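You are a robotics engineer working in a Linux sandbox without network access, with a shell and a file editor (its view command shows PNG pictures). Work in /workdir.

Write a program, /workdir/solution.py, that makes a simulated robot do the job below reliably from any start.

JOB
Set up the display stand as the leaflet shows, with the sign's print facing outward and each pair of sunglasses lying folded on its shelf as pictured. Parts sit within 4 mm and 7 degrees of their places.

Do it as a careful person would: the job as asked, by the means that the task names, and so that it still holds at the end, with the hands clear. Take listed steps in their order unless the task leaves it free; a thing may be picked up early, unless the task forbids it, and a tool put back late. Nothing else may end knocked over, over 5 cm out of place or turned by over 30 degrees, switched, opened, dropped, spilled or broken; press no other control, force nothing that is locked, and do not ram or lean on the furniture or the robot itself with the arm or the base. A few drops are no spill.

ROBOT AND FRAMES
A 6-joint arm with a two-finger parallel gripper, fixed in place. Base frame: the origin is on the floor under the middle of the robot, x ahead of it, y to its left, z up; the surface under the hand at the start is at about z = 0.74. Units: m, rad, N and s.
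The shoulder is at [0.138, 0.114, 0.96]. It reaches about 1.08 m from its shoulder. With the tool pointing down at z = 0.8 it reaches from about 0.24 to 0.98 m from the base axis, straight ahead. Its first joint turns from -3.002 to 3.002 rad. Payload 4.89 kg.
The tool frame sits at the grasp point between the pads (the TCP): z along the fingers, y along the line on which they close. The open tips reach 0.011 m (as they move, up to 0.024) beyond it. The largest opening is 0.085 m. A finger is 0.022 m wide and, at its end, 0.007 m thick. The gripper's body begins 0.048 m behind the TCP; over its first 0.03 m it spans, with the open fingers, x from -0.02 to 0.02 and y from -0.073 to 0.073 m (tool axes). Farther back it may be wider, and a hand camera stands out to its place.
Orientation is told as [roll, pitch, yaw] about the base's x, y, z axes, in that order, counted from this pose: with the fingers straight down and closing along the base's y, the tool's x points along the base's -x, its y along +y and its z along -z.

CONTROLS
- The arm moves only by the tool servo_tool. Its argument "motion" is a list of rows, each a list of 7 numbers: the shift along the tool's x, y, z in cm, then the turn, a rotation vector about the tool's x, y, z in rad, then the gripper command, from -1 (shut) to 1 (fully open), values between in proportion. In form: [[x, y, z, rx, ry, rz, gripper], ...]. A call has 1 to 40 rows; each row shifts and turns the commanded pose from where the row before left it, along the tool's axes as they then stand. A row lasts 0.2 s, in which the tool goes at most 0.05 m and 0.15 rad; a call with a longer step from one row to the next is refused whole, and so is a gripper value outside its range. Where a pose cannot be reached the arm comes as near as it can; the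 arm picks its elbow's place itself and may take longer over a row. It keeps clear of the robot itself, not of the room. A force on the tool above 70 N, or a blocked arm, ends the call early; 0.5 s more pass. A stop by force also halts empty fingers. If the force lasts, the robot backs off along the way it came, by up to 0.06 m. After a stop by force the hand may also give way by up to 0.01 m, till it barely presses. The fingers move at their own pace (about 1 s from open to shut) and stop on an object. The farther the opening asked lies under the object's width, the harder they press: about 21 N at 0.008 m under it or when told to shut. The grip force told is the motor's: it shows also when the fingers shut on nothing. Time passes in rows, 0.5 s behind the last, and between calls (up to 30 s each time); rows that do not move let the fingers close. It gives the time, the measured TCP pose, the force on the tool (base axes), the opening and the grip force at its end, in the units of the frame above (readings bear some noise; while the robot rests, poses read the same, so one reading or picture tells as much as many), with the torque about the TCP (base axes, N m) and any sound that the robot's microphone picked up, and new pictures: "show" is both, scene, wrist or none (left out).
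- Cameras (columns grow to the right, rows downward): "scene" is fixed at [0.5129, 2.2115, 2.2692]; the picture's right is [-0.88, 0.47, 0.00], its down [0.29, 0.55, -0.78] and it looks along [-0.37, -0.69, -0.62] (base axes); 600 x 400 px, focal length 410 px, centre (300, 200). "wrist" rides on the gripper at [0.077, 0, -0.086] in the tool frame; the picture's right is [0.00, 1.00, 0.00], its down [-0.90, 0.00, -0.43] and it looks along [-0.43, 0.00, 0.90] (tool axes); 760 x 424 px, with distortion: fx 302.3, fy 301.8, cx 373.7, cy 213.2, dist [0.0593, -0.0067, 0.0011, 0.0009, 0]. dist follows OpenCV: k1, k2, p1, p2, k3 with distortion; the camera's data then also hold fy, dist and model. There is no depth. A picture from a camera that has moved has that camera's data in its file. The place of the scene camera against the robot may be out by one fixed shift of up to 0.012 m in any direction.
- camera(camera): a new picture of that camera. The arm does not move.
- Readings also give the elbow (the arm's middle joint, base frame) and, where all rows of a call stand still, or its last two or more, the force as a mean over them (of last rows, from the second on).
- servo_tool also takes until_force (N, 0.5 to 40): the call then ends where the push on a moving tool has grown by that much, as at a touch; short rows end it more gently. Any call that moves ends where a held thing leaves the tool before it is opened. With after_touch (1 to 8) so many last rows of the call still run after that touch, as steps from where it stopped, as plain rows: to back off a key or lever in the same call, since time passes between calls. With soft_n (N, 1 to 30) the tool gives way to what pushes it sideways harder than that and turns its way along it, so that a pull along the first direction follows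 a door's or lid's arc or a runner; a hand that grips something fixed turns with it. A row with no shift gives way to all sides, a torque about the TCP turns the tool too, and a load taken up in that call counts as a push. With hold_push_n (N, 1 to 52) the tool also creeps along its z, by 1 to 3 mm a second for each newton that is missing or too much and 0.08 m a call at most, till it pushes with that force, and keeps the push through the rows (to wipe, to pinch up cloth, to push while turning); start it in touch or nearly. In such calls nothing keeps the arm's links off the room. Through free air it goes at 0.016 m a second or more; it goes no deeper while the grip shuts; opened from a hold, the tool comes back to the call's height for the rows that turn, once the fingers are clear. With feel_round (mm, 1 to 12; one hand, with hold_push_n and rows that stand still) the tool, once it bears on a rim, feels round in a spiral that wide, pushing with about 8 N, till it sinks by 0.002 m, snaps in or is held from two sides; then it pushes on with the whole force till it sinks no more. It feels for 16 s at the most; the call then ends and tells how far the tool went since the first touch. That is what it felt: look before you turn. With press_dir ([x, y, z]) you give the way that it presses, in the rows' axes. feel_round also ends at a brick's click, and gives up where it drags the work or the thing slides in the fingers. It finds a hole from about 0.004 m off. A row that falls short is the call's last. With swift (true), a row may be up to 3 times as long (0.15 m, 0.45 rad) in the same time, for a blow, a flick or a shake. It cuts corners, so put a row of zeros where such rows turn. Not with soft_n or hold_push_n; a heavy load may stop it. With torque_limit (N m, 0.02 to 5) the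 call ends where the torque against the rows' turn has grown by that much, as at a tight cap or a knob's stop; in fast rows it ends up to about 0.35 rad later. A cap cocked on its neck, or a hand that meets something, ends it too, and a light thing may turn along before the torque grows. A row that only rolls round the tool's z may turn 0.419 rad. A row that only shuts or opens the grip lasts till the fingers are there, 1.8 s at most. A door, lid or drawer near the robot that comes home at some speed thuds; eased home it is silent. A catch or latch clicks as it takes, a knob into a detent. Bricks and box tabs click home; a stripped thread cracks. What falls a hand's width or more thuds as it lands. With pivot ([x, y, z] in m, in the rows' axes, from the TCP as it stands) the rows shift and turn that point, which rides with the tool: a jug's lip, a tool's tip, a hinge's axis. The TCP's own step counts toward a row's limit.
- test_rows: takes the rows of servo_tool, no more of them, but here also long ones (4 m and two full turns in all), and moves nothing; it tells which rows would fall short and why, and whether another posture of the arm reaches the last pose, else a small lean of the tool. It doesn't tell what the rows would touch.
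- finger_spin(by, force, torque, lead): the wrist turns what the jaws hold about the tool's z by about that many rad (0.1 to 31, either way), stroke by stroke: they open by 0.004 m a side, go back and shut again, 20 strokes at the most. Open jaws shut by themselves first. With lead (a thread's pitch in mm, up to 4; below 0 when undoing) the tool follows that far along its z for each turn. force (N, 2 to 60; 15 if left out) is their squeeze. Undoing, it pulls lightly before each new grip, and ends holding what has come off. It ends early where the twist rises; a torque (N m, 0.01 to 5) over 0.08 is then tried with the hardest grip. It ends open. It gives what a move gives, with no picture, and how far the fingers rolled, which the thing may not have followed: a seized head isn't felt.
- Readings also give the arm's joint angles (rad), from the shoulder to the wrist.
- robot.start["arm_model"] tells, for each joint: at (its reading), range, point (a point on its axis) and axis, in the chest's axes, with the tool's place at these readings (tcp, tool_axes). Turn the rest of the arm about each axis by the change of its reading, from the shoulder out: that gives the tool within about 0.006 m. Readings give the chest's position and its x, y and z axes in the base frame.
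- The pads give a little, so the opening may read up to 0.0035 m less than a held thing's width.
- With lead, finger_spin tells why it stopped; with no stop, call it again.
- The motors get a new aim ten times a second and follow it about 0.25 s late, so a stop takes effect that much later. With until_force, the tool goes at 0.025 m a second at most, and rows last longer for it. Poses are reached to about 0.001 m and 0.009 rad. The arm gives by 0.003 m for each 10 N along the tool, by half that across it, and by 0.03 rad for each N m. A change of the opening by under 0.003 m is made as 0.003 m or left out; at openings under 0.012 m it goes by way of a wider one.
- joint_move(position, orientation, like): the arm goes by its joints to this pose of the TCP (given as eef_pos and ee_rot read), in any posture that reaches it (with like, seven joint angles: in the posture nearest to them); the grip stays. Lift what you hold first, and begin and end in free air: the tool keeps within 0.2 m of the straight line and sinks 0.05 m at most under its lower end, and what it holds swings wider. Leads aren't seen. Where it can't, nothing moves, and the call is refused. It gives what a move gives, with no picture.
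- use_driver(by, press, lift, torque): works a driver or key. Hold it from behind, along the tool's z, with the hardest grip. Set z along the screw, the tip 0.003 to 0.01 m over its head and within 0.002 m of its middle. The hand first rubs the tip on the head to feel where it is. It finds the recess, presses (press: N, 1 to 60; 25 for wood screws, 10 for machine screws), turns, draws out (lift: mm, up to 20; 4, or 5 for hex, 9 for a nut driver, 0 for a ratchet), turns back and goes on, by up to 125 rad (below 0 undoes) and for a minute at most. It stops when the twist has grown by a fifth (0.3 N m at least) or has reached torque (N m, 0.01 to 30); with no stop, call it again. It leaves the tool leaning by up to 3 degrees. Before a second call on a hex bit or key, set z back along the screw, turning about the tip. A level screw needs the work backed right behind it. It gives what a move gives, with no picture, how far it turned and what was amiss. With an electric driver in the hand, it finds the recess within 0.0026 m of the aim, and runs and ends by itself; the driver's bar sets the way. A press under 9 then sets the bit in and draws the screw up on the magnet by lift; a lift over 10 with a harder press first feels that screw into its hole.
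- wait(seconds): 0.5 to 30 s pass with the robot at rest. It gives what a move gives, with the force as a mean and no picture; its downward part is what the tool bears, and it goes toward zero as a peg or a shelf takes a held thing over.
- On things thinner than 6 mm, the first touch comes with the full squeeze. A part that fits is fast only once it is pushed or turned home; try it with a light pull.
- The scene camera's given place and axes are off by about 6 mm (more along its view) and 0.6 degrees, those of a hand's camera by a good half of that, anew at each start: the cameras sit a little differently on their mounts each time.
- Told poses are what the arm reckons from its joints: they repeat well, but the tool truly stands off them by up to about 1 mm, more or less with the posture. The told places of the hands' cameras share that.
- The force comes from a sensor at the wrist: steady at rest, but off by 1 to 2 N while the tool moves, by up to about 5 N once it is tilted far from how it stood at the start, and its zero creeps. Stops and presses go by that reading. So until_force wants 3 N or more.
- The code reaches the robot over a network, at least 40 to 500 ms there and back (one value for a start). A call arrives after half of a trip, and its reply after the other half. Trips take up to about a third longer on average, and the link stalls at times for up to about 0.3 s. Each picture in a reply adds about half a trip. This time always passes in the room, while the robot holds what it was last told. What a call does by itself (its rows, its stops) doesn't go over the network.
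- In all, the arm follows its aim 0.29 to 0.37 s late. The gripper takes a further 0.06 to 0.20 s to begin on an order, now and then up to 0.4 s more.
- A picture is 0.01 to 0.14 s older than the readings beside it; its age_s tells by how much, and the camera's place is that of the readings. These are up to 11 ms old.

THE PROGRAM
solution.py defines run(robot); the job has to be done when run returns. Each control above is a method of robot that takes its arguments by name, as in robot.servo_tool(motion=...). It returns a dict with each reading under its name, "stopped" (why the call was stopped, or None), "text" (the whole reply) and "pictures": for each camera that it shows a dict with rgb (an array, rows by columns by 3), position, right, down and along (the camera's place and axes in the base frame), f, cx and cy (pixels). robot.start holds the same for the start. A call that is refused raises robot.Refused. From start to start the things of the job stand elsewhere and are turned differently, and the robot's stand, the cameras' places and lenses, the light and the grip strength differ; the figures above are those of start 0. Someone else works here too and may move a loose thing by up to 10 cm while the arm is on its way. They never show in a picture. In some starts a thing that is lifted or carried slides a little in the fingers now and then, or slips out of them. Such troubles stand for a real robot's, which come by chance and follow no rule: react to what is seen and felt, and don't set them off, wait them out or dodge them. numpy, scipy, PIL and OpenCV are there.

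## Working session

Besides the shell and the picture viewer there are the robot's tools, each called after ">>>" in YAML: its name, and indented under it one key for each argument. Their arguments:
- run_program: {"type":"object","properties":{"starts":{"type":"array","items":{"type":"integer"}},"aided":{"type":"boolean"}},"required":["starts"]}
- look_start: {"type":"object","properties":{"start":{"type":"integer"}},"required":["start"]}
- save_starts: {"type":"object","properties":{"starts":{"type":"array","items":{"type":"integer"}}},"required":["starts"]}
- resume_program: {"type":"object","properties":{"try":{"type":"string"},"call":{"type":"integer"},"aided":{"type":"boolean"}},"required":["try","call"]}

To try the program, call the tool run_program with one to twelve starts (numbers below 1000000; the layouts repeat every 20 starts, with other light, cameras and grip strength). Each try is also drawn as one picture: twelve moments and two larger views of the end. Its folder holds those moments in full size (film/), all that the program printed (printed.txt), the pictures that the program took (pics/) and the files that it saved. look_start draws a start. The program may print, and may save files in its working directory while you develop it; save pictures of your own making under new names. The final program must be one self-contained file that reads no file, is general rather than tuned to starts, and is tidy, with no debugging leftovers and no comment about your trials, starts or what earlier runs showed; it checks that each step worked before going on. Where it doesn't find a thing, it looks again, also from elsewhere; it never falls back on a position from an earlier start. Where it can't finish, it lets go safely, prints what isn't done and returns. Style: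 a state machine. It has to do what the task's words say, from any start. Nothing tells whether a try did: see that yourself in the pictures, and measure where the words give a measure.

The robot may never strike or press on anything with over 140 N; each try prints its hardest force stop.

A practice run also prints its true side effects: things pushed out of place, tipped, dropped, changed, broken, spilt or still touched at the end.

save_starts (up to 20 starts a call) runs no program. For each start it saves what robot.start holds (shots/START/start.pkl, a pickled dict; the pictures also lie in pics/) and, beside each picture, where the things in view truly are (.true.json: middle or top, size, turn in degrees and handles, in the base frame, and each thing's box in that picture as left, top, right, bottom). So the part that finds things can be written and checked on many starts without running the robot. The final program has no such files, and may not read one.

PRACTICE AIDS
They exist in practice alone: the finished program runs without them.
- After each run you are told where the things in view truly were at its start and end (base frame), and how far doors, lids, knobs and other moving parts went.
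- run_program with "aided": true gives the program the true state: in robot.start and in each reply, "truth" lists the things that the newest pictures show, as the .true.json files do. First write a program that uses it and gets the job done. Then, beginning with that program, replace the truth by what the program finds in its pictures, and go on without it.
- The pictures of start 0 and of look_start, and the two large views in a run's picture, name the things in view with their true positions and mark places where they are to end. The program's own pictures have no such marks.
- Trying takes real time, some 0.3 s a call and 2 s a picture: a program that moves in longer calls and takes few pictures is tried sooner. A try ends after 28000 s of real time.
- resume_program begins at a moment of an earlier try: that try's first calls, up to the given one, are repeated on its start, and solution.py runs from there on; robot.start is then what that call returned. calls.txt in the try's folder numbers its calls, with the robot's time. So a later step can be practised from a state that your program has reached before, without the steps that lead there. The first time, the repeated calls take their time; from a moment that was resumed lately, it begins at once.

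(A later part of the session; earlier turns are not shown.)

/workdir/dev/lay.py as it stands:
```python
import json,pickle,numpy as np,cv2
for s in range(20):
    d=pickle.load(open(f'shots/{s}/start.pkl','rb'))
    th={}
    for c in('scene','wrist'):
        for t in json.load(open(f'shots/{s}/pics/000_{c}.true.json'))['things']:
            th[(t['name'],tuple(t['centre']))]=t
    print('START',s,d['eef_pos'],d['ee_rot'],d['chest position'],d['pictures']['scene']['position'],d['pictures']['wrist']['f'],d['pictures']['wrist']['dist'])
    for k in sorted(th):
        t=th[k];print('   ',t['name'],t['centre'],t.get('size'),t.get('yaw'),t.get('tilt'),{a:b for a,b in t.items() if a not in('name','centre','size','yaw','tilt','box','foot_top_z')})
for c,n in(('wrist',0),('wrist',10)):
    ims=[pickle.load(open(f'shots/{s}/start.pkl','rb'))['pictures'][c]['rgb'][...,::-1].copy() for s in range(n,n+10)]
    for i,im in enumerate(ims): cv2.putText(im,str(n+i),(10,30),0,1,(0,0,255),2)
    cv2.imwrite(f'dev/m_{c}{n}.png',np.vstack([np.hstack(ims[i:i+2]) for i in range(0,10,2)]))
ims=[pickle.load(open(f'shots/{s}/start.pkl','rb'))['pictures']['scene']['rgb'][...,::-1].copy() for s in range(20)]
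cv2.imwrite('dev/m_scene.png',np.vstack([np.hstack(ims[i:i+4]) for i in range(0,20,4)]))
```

View /workdir/dev/m_wrist0.png

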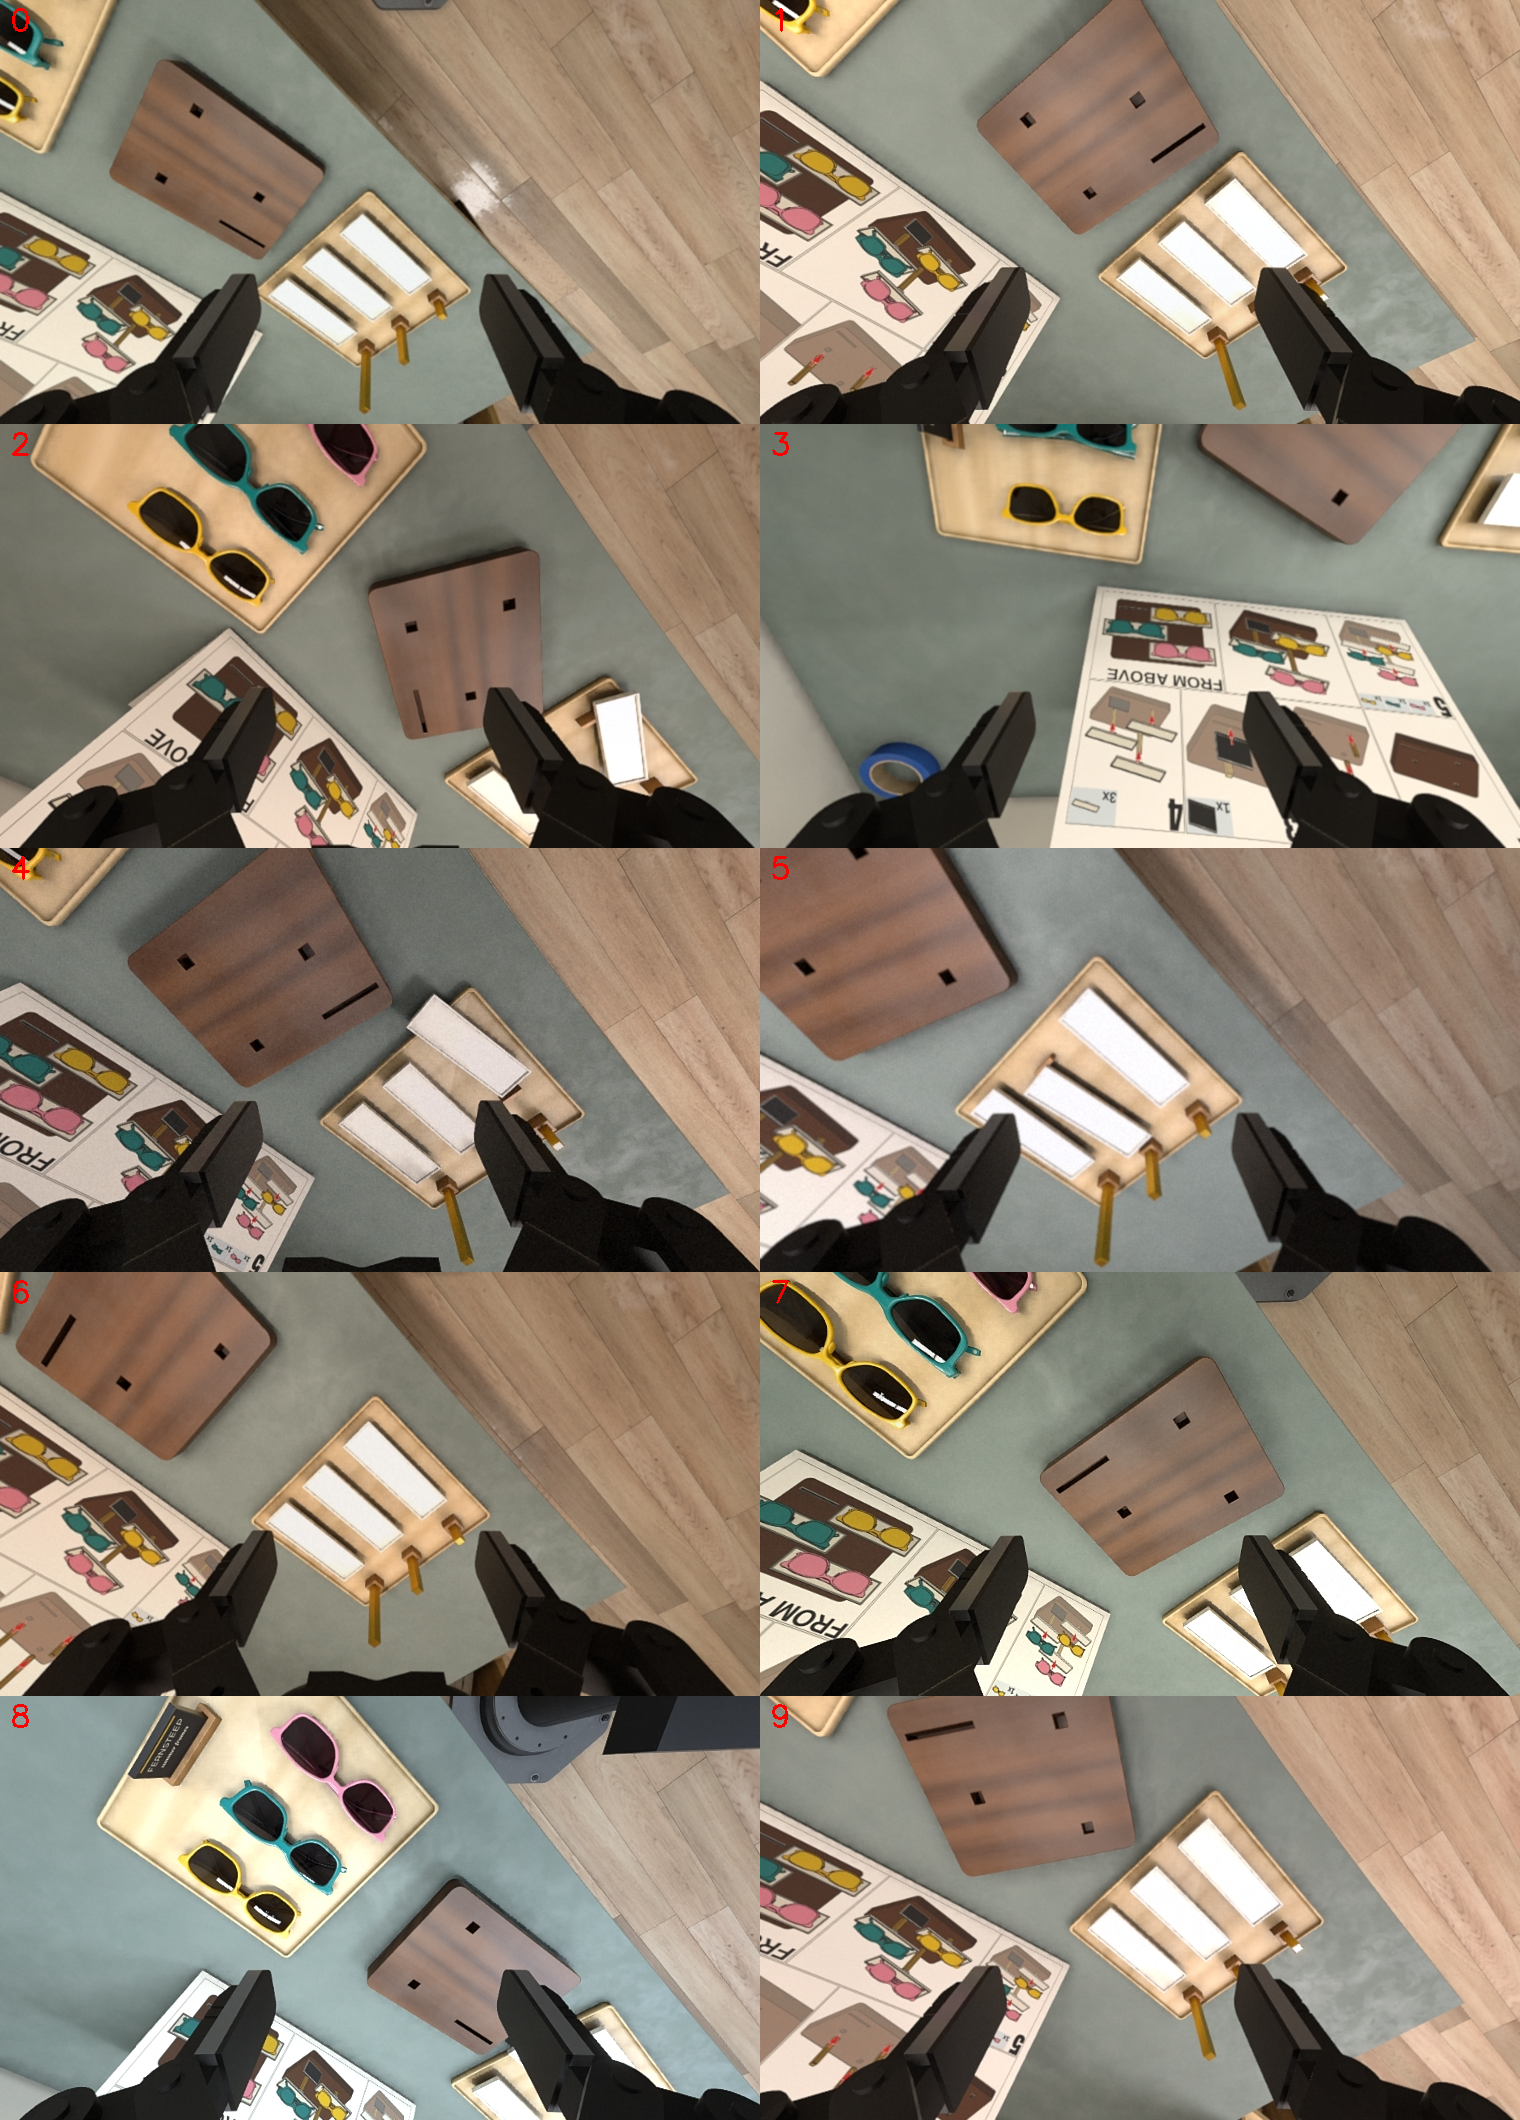

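View /workdir/dev/m_wrist10.png

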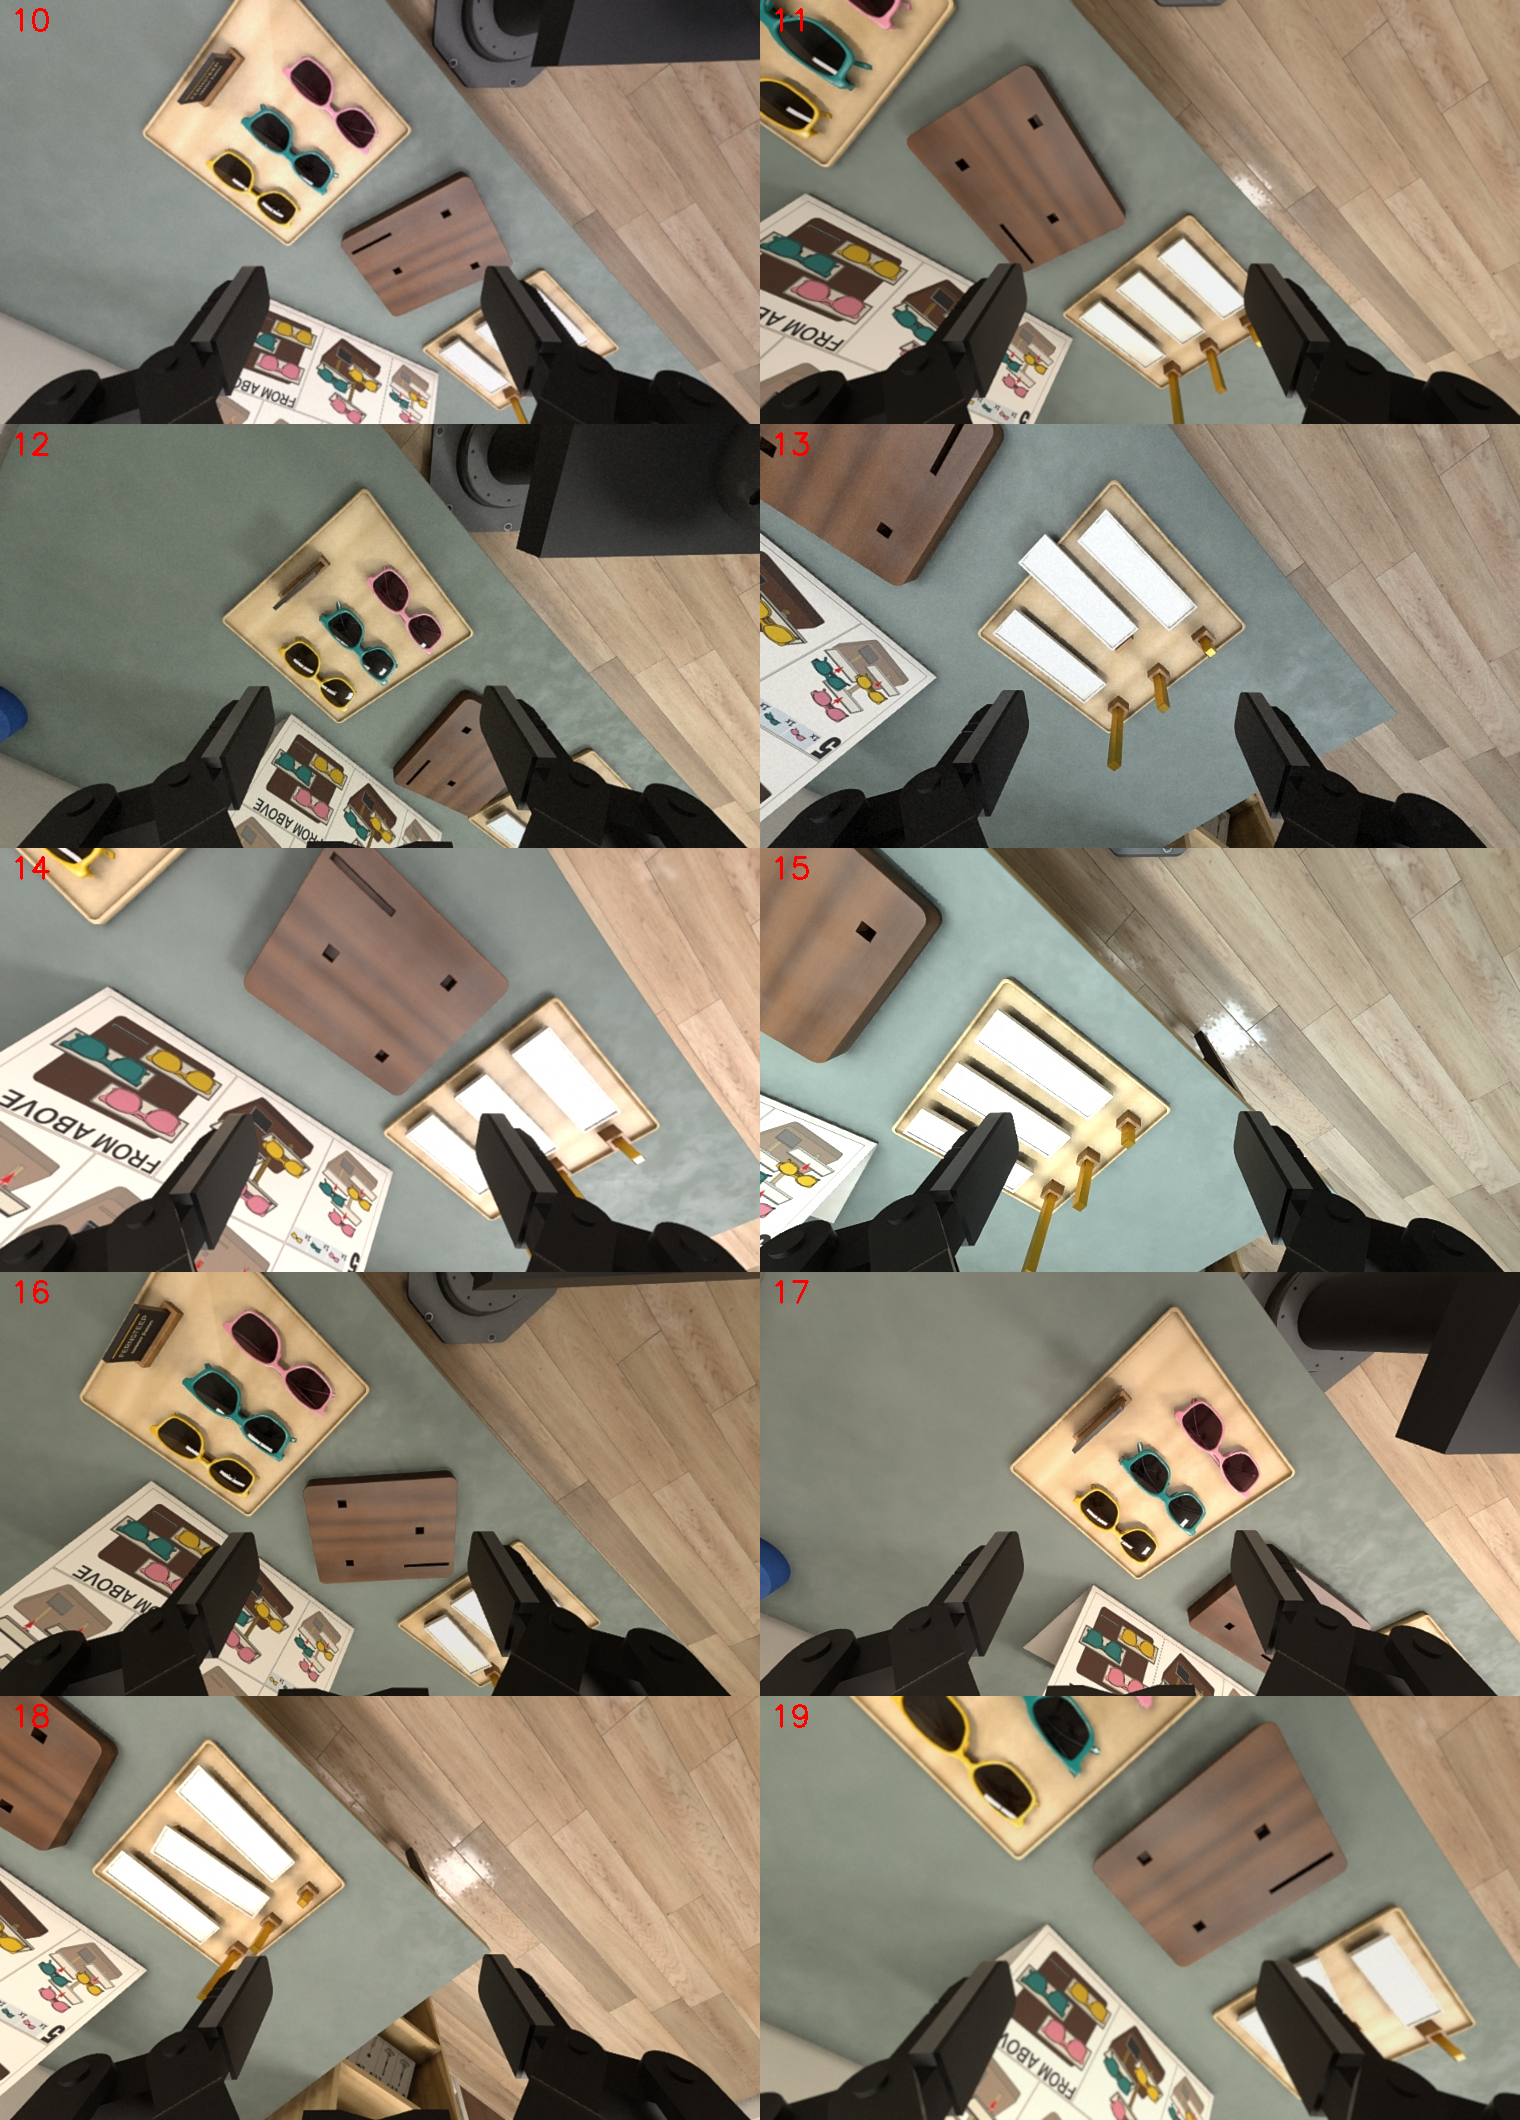

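```bash
cd /workdir; python3 dev/lay.py | grep "START\|white display\|post tray" | sed 's/ {}//; s/ \[ 0.0593.*//' | awk '/START (2|4|5|13|18|15|19|9) /{p=1;print $1,$2;next} /START/{p=0} p'
cat > dev/lib0.py <<'E'
import numpy as np, cv2, pickle, json
from scipy.spatial.transform import Rotation as Rot
R0=np.diag([-1.,1.,-1.])
CAM_P=np.array([0.077,0,-0.086]); CAM_ALONG=np.array([-0.4305,0,0.9026])
def rot_of(rpy): return Rot.from_euler('xyz',rpy).as_matrix()@R0
def rpy_of(R): return Rot.from_matrix(R@R0).as_euler('xyz')
def down(yaw,pitch=0.): return rot_of([0,pitch,yaw])
class Arm:
    def __init__(s,robot):
        s.r=robot; s.last=robot.start; s.g=1.0; s.log=[]
        s.sync()
    def sync(s):
        s.p=np.array(s.last['eef_pos']); s.R=rot_of(s.last['ee_rot'])
    def rows(s,p,R,step=0.045,turn=0.14):
        rv=Rot.from_matrix(s.R.T@R).as_rotvec()
        n=max(1,int(np.ceil(max(np.linalg.norm(p-s.p)/step,np.linalg.norm(rv)/turn))))
        out=[];Rc=s.R.copy()
        for i in range(n):
            d=Rc.T@((p-s.p)/n)
            out.append([*(d*100),*(rv/n),s.g]); Rc=Rc@Rot.from_rotvec(rv/n).as_matrix()
        return [[float(v) for v in r] for r in out]
    def move(s,p,R=None,step=0.045,show=None,**kw):
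        p=np.array(p,float); R=s.R if R is None else R
        rows=s.rows(p,R,step)
        while rows:
            k=dict(kw)
            if show and len(rows)<=40: k['show']=show
            s.last=s.r.servo_tool(motion=rows[:40],**k); rows=rows[40:]
            if s.last['stopped']: print('STOP',s.last['stopped']);break
        s.sync()
        return s.last
    def grip(s,w,n=1):
        s.g=float(np.clip(w/0.085*2-1,-1,1))
        s.last=s.r.servo_tool(motion=[[0,0,0,0,0,0,s.g]]*n); s.sync(); return s.last
    def look(s,target,dist,yaw,tilt):
        # tilt: camera axis off vertical (rad)
        R=down(yaw,np.radians(25.5)-tilt)
        cam=np.array(target)-R@CAM_ALONG*dist
        s.move(cam-R@CAM_P,R)
        r=s.r.camera(camera='wrist'); s.last=r
        return r
E
cat > dev/p1.py <<'E'
def run(robot):
    a=Arm(robot); out=[]
    print(robot.start.keys())
    L=np.array([0.693,-0.513,0.873]); y=np.radians(-47)
    u=np.array([np.cos(y+np.pi/2),np.sin(y+np.pi/2),0])
    def keep(r):
        out.append({k:v for k,v in r.items()}); print(r['text']); print(a.p,rpy_of(a.R))
    a.move(a.p+[0,0,0.1])
    keep(a.look(L+[0,0,-0.03],0.36,y,np.radians(35)))
    keep(a.look(L+u*0.1+[0,0,0.0],0.24,y,np.radians(35)))
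    keep(a.look(L-u*0.1+[0,0,0.0],0.24,y,np.radians(35)))
    keep(a.look(L+u*0.1+[-0.03,0.03,-0.06],0.22,y,np.radians(35)))
    keep(a.look(L-u*0.1+[-0.03,0.03,-0.06],0.22,y,np.radians(35)))
    keep(a.look([0.521,-0.223,0.768],0.27,y,0))
    keep(a.look([0.727,-0.057,0.76],0.3,y,0))
    keep(a.look([0.29,-0.48,0.76],0.27,y,0))
    keep(a.look([0.317,-0.469,0.76],0.2,y,np.radians(40)))
    keep(a.look([0.317,-0.469,0.76],0.3,y,np.radians(20)))
    keep(a.look([0.647,-0.02,0.76],0.3,y,np.radians(20)))
    keep(a.look([0.647,-0.02,0.76],0.18,y,np.radians(60)))
    pickle.dump(out,open('out.pkl','wb'))
E
cat dev/lib0.py dev/p1.py > solution.py
```

```text
START 2
    white display shelf [0.631, 0.042, 0.756] [0.158, 0.048, 0.022] -157.0 0
    white display shelf [0.699, -0.021, 0.756] [0.158, 0.048, 0.022] -135.0 0
    white display shelf [0.758, -0.079, 0.756] [0.158, 0.048, 0.022] -135.0 0
START 4
    post tray [0.685, -0.035, 0.751] [0.25, 0.27, 0.023] -135.0 0
    white display shelf [0.574, -0.024, 0.756] [0.158, 0.048, 0.022] 53.0 0
    white display shelf [0.664, -0.056, 0.756] [0.158, 0.048, 0.022] -135.0 0
    white display shelf [0.723, -0.115, 0.756] [0.158, 0.048, 0.022] -135.0 0
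START 5
    post tray [0.685, -0.035, 0.751] [0.25, 0.27, 0.023] -135.0 0
    white display shelf [0.605, 0.003, 0.756] [0.158, 0.048, 0.022] -135.0 0
    white display shelf [0.689, -0.044, 0.756] [0.158, 0.048, 0.022] -129.0 0
    white display shelf [0.723, -0.115, 0.756] [0.158, 0.048, 0.022] -135.0 0
START 9
    post tray [0.679, -0.038, 0.751] [0.25, 0.27, 0.023] -136.0 0
    white display shelf [0.599, 0.001, 0.756] [0.158, 0.048, 0.022] -136.0 0
    white display shelf [0.657, -0.058, 0.756] [0.158, 0.048, 0.022] -136.0 0
    white display shelf [0.715, -0.118, 0.756] [0.158, 0.048, 0.022] -136.0 0
START 13
    post tray [0.685, -0.105, 0.751] [0.25, 0.27, 0.023] -135.0 0
    white display shelf [0.605, -0.068, 0.756] [0.158, 0.048, 0.022] -135.0 0
    white display shelf [0.634, -0.14, 0.756] [0.158, 0.048, 0.022] 43.0 0
    white display shelf [0.723, -0.185, 0.756] [0.158, 0.048, 0.022] -135.0 0
START 15
    post tray [0.612, -0.176, 0.751] [0.25, 0.27, 0.023] -133.0 0
    white display shelf [0.53, -0.142, 0.756] [0.158, 0.048, 0.022] -133.0 0
    white display shelf [0.591, -0.198, 0.756] [0.158, 0.048, 0.022] -133.0 0
    white display shelf [0.652, -0.254, 0.756] [0.158, 0.048, 0.022] -133.0 0
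START 18
    post tray [0.65, -0.13, 0.751] [0.25, 0.27, 0.023] -141.0 0
    white display shelf [0.574, -0.085, 0.756] [0.158, 0.048, 0.022] -141.0 0
    white display shelf [0.64, -0.135, 0.756] [0.158, 0.048, 0.022] -132.0 0
    white display shelf [0.679, -0.213, 0.756] [0.158, 0.048, 0.022] -141.0 0
START 19
    white display shelf [0.672, 0.006, 0.756] [0.158, 0.048, 0.022] -138.0 0
    white display shelf [0.711, -0.081, 0.756] [0.158, 0.048, 0.022] 32.0 0
    white display shelf [0.783, -0.117, 0.756] [0.158, 0.048, 0.022] -138.0 0
```

>>> run_program:
  starts: [1]
  aided: true

```text
start 1: the program ran to its end; ended at 37 s after 25 calls; force stops 0; side effects: none; picture: runs/003_start1/film.png
truly, at the start (base frame, m): walnut display base middle [0.521, -0.223, 0.754], turned 126.0 degrees; short brass post middle [0.734, 0.069, 0.77], turned -134.0 degrees; white display shelf middle [0.647, -0.02, 0.756], turned -134.0 degrees; yellow sunglasses middle [0.363, -0.536, 0.763], turned -145.0 degrees; medium brass post middle [0.794, 0.011, 0.787], turned -134.0 degrees; white display shelf middle [0.707, -0.078, 0.756], turned -134.0 degrees; teal sunglasses middle [0.317, -0.469, 0.765], turned -145.0 degrees; tall brass post middle [0.853, -0.046, 0.805], turned -134.0 degrees; white display shelf middle [0.766, -0.136, 0.756], turned -134.0 degrees; pink sunglasses middle [0.268, -0.4, 0.763], turned -145.0 degrees; black name sign middle [0.216, -0.538, 0.776], turned 125.0 degrees; post tray middle [0.727, -0.057, 0.751], turned -134.0 degrees; display leaflet middle [0.693, -0.513, 0.873], turned -137.0 degrees
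truly, at the end (base frame, m): walnut display base middle [0.521, -0.223, 0.754], turned 126.0 degrees; short brass post middle [0.734, 0.069, 0.77], turned -134.0 degrees; white display shelf middle [0.647, -0.02, 0.756], turned -134.0 degrees; yellow sunglasses middle [0.363, -0.536, 0.763], turned -145.0 degrees; medium brass post middle [0.794, 0.011, 0.787], turned -134.0 degrees; white display shelf middle [0.707, -0.078, 0.756], turned -134.0 degrees; teal sunglasses middle [0.317, -0.469, 0.765], turned -145.0 degrees; tall brass post middle [0.853, -0.046, 0.805], turned -134.0 degrees; white display shelf middle [0.766, -0.136, 0.756], turned -134.0 degrees; pink sunglasses middle [0.268, -0.4, 0.763], turned -145.0 degrees; post tray middle [0.727, -0.057, 0.751], turned -134.0 degrees; brown sample box right side middle [0.666, -0.133, 0.531], turned to 0.0 degrees (shut 90.0, open 0.0); brown sample box middle [0.746, -0.214, 0.531], turned 135.0 degrees; brown sample box right lid wing middle [0.538, -0.275, 0.531], turned to 0.0 degrees (shut 90.0, open 0.0); brown sample box back wall middle [0.678, -0.282, 0.531], turned to -0.0 degrees (shut 90.0, open 0.0)
truly, parts that move: yellow sunglasses outer arm turns from 0 (shut) to 86 (open) degrees: 0.7 at the start, 0.7 to 0.7 on the way, 0.7 at the end; yellow sunglasses inner arm turns from 0 (shut) to 86 (open) degrees: -0 at the start, -0 to -0 on the way, -0 at the end; brown sample box lid turns from 90 (shut) to 0 (open) degrees: 0 at the start, 0 to 0 on the way, 0 at the end; brown sample box back wall turns from 90 (shut) to 0 (open) degrees: -0 at the start, -0 to -0 on the way, -0 at the end; brown sample box right lid wing turns from 90 (shut) to 0 (open) degrees: 0 at the start, 0 to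 0 on the way, 0 at the end; pink sunglasses inner arm turns from 0 (shut) to 86 (open) degrees: -0 at the start, -0 to -0 on the way, -0 at the end; teal sunglasses inner arm turns from 0 (shut) to 86 (open) degrees: -0 at the start, -0 to -0 on the way, -0 at the end; pink sunglasses outer arm turns from 0 (shut) to 86 (open) degrees: 0.7 at the start, 0.7 to 0.7 on the way, 0.7 at the end
dict_keys(['stopped', 'text', 't', 'eef_pos', 'ee_rot', 'ft_force', 'torque', 'grip_width', 'finger_force', 'joint angles', 'elbow', 'chest position', 'chest axes', 'truth', 'pictures', 'arm_model'])
taken
[ 0.614  -0.4278  1.066 ] [ 0.004 -0.164 -0.82 ]
taken
[ 0.7334 -0.4097  0.9969] [-0.002 -0.166 -0.818]
taken
[ 0.5878 -0.5462  0.9977] [-0.002 -0.167 -0.818]
taken
[ 0.7115 -0.3891  0.9213] [-0.003 -0.168 -0.829]
taken
[ 0.5655 -0.5262  0.9206] [ 0.007 -0.166 -0.822]
taken
[ 0.5425 -0.2468  0.9272] [-0.011  0.445 -0.819]
taken
[ 0.7495 -0.0818  0.9507] [ 0.005  0.447 -0.82 ]
taken
[ 0.3129 -0.5025  0.9181] [ 0.005  0.445 -0.819]
taken
[ 0.2942 -0.4452  0.8492] [ 0.002 -0.253 -0.824]
taken
[ 0.2944 -0.4436  0.949 ] [-0.007  0.096 -0.817]
taken
[0.623  0.0041 0.9503] [ 0.005  0.098 -0.817]
taken
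[0.6165 0.0118 0.8221] [ 0.002 -0.599 -0.817]
```

```bash
cd /workdir; ls -R runs/003_start1 | head -70; cat runs/003_start1/calls.txt | head -8; python3 -c "
import cv2,glob,numpy as np
fs=sorted(glob.glob('runs/003_start1/pics/*wrist.png'));print(fs)
ims=[cv2.rotate(cv2.imread(f),cv2.ROTATE_180) for f in fs]
n=len(ims)-12
ims=ims[n:]
cv2.imwrite('dev/a.png',cv2.resize(ims[0],None,fx=2,fy=2,interpolation=cv2.INTER_CUBIC))
cv2.imwrite('dev/b.png',np.vstack([np.hstack(ims[1:3]),np.hstack(ims[3:5])]))
cv2.imwrite('dev/c.png',np.vstack([np.hstack(ims[5:7]),np.hstack(ims[7:9]),np.hstack(ims[10:12])]))
"
```

```text
runs/003_start1:
calls.txt
film
film.png
out.pkl
pics
printed.txt
solution.py

runs/003_start1/film:
00_0s.png
01_6s.png
02_6s.png
03_12s.png
04_12s.png
05_17s.png
06_17s.png
07_25s.png
08_25s.png
09_34s.png
10_34s.png
11_37s.png

runs/003_start1/pics:
000_scene.json
000_scene.png
000_wrist.json
000_wrist.png
003_wrist.json
003_wrist.png
006_wrist.json
006_wrist.png
008_wrist.json
008_wrist.png
011_wrist.json
011_wrist.png
013_wrist.json
013_wrist.png
015_wrist.json
015_wrist.png
018_wrist.json
018_wrist.png
021_wrist.json
021_wrist.png
023_wrist.json
023_wrist.png
025_wrist.json
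025_wrist.png
028_wrist.json
028_wrist.png
030_wrist.json
030_wrist.png
1 1.4 s servo_tool
2 3.7 s servo_tool
3 3.9 s camera
4 5.7 s servo_tool
5 6.0 s camera
6 8.9 s servo_tool
7 9.1 s camera
8 12.0 s servo_tool
['runs/003_start1/pics/000_wrist.png', 'runs/003_start1/pics/003_wrist.png', 'runs/003_start1/pics/006_wrist.png', 'runs/003_start1/pics/008_wrist.png', 'runs/003_start1/pics/011_wrist.png', 'runs/003_start1/pics/013_wrist.png', 'runs/003_start1/pics/015_wrist.png', 'runs/003_start1/pics/018_wrist.png', 'runs/003_start1/pics/021_wrist.png', 'runs/003_start1/pics/023_wrist.png', 'runs/003_start1/pics/025_wrist.png', 'runs/003_start1/pics/028_wrist.png', 'runs/003_start1/pics/030_wrist.png']
```

View /workdir/dev/a.png

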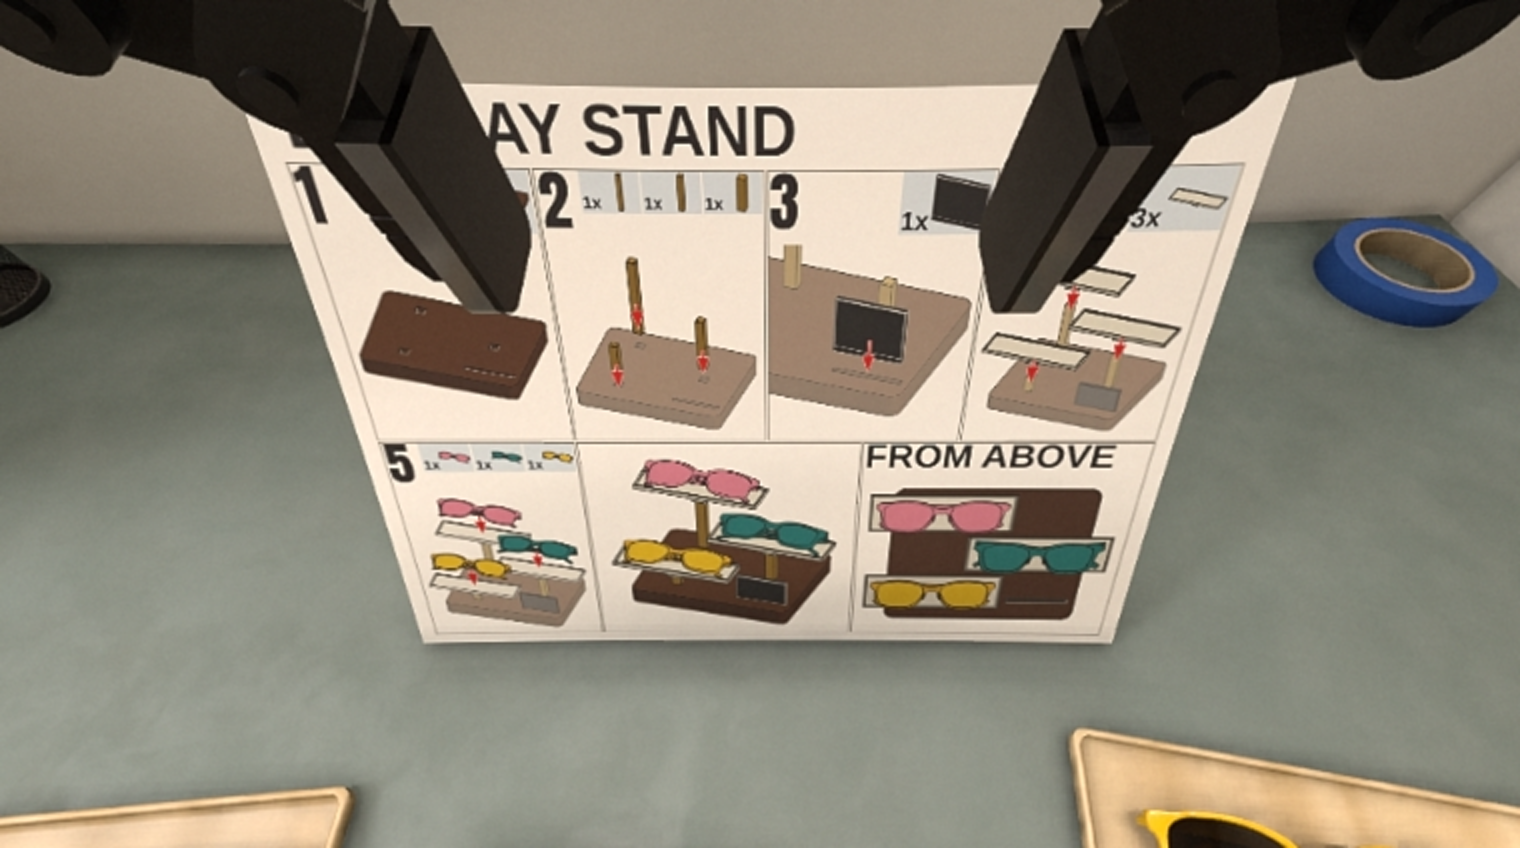

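View /workdir/dev/b.png

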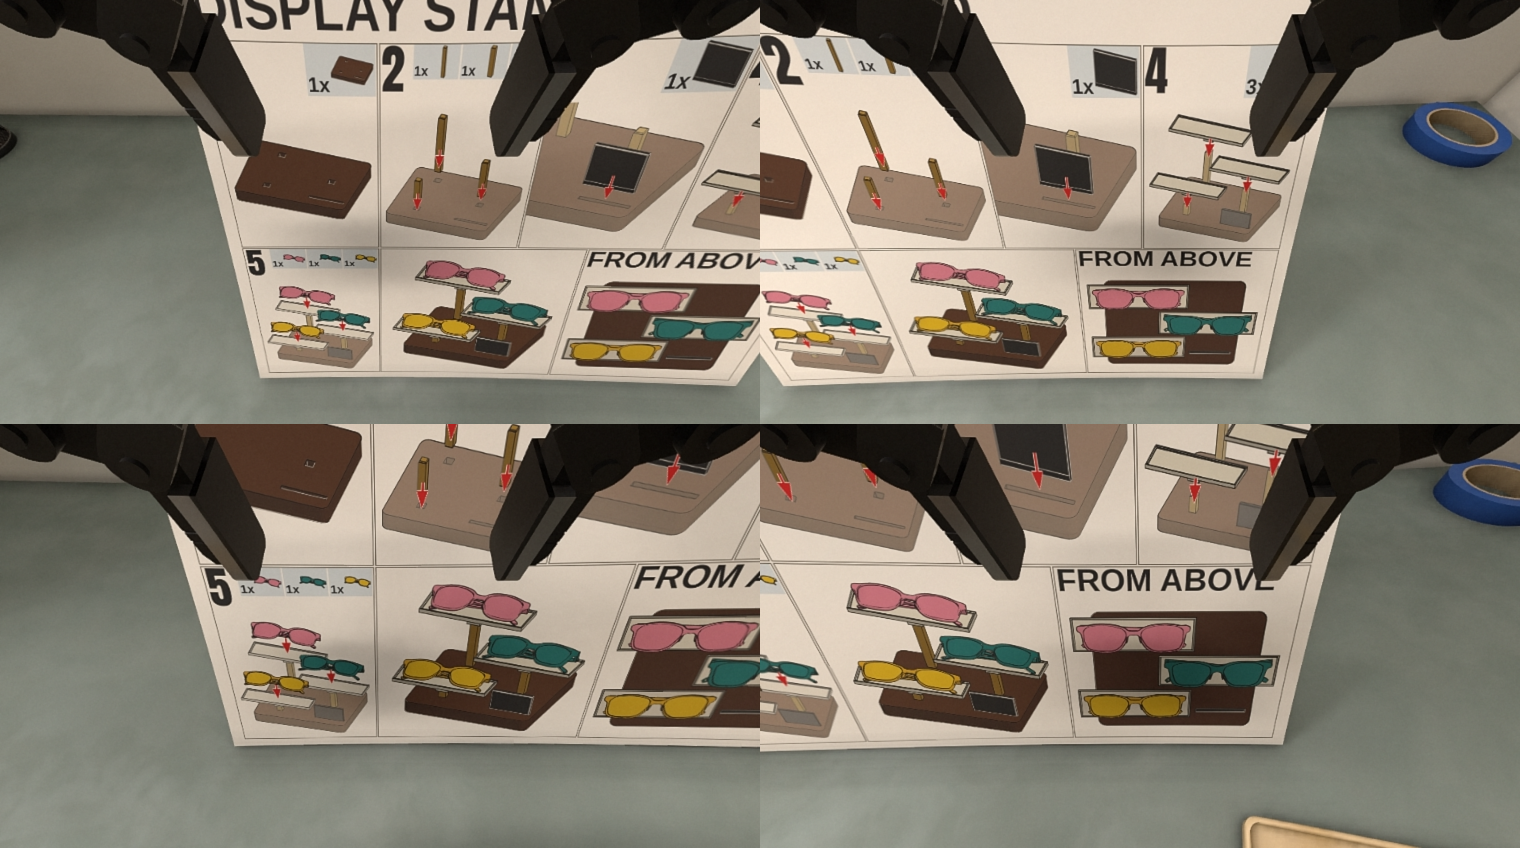

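View /workdir/dev/c.png

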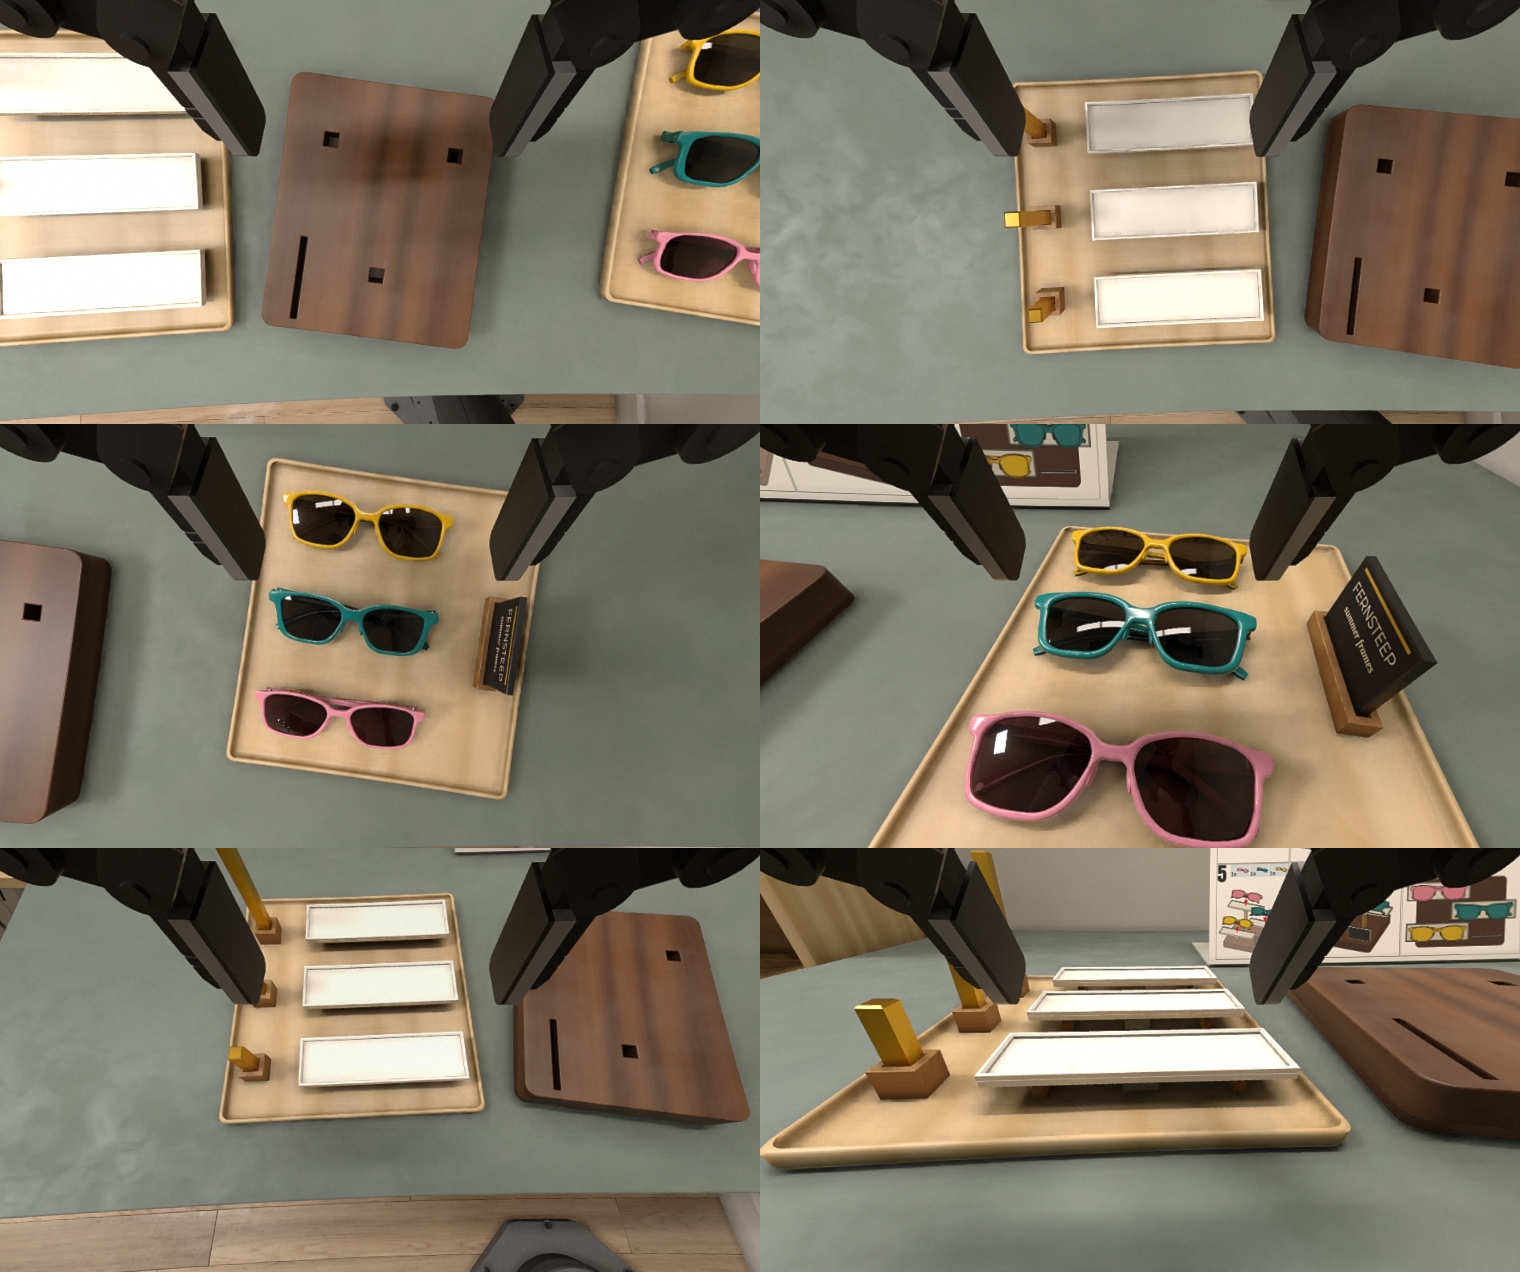

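View /workdir/runs/003_start1/film.png

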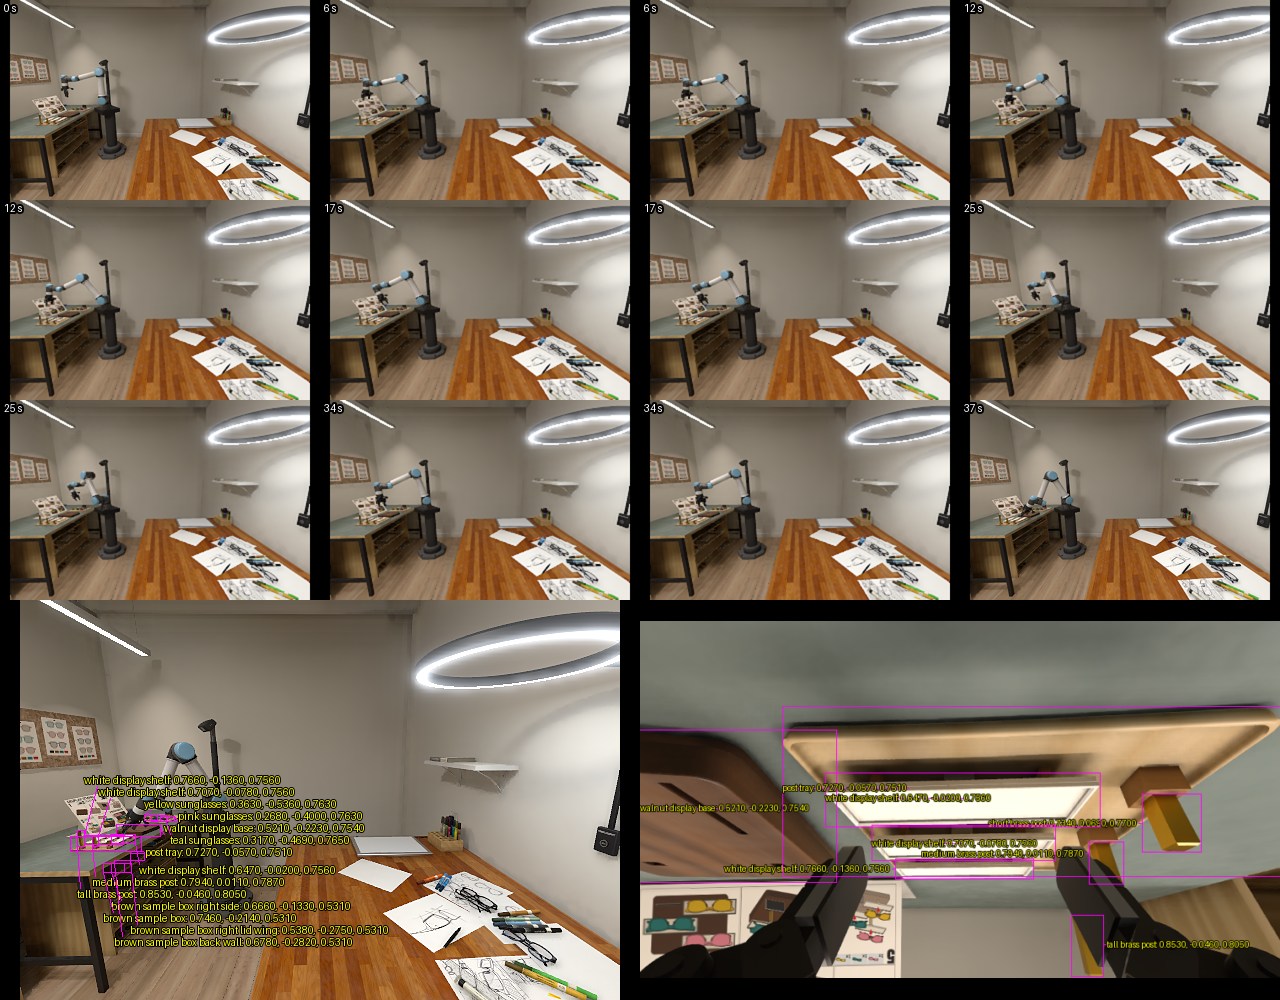

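```bash
cd /workdir
cat > dev/p2.py <<'E'
def run(robot):
    a=Arm(robot); out=[]
    y=np.radians(-47)
    def keep(r,tag):
        out.append(dict(r,tag=tag))
    def look(t,d,yw,tl,tag):
        R=down(yw,np.radians(25.5)-tl)
        cam=np.array(t)-R@CAM_ALONG*d
        a.move(cam-R@CAM_P,R)
        a.last=robot.wait(seconds=0.5); a.sync()
        r=robot.camera(camera='wrist'); keep(dict(a.last,pictures=r['pictures']),tag)
    a.move(a.p+[0,0,0.03])
    B=[0.521,-0.223,0.768]
    for yw,tl,d in[(-47,0,.25),(-47,25,.2),(0,25,.25),(50,10,.25),(100,25,.22),(100,0,.3),(-100,25,.25),(-140,10,.25),(-140,35,.25),(-47,25,.35)]:
        look(B,d,np.radians(yw),np.radians(tl),'base')
    # fine positioning
    a.move([0.52,-0.22,0.9],down(y))
    print(a.last['text'])
    for d in[(.03,0,0)]*4+[(0,.03,0)]*4+[(0,0,.03)]*3+[(.1,0,0),(-.1,0,0),(0,0,0),(0,0,0)]:
        r=robot.servo_tool(motion=[[*d,0,0,0,1]]); print(d,r['eef_pos'],r['ee_rot'],r['t'])
    for d in[(.003,0,0)]*3+[(0,0,.003)]*3:
        r=robot.servo_tool(motion=[[0,0,0,*d,1]]); print(d,r['eef_pos'],r['ee_rot'],r['t'])
    a.last=r;a.sync()
    for tgt in([0.6,-0.1,0.9],[0.35,-0.45,0.9]):
        for i in range(4):
            a.move(tgt,down(y)); print(tgt,a.last['eef_pos'],a.last['ee_rot'])
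    g=np.radians(-55)
    for c in([0.363,-0.536,0.77],[0.317,-0.469,0.77],[0.268,-0.4,0.77]):
        look(c,0.17,g,0,'gl')
        look(c,0.16,g,np.radians(25),'gl')
    look([0.268,-0.4,0.76],0.17,g,np.radians(68),'gl')
    a.move(a.p+[0,0,0.1])
    look([0.317,-0.469,0.76],0.25,g+np.pi/2,np.radians(40),'gl')
    a.move(a.p+[0,0,0.1])
    look([0.317,-0.469,0.76],0.22,g-np.pi/2,np.radians(65),'gl')
    a.move(a.p+[0,0,0.15])
    look([0.693-0.083-0.035,-0.513-0.078+0.037,0.80],0.17,y,np.radians(45),'leaf')
    a.move(a.p+[-0.03,0.03,0.12])
    a.move([0.6,0.03,0.95])
    look([0.647,-0.02,0.755],0.19,np.radians(-44),np.radians(76),'shelf')
    pickle.dump(out,open('out.pkl','wb'))
E
cat dev/lib0.py dev/p2.py > solution.py
```

```text
(no output)
```

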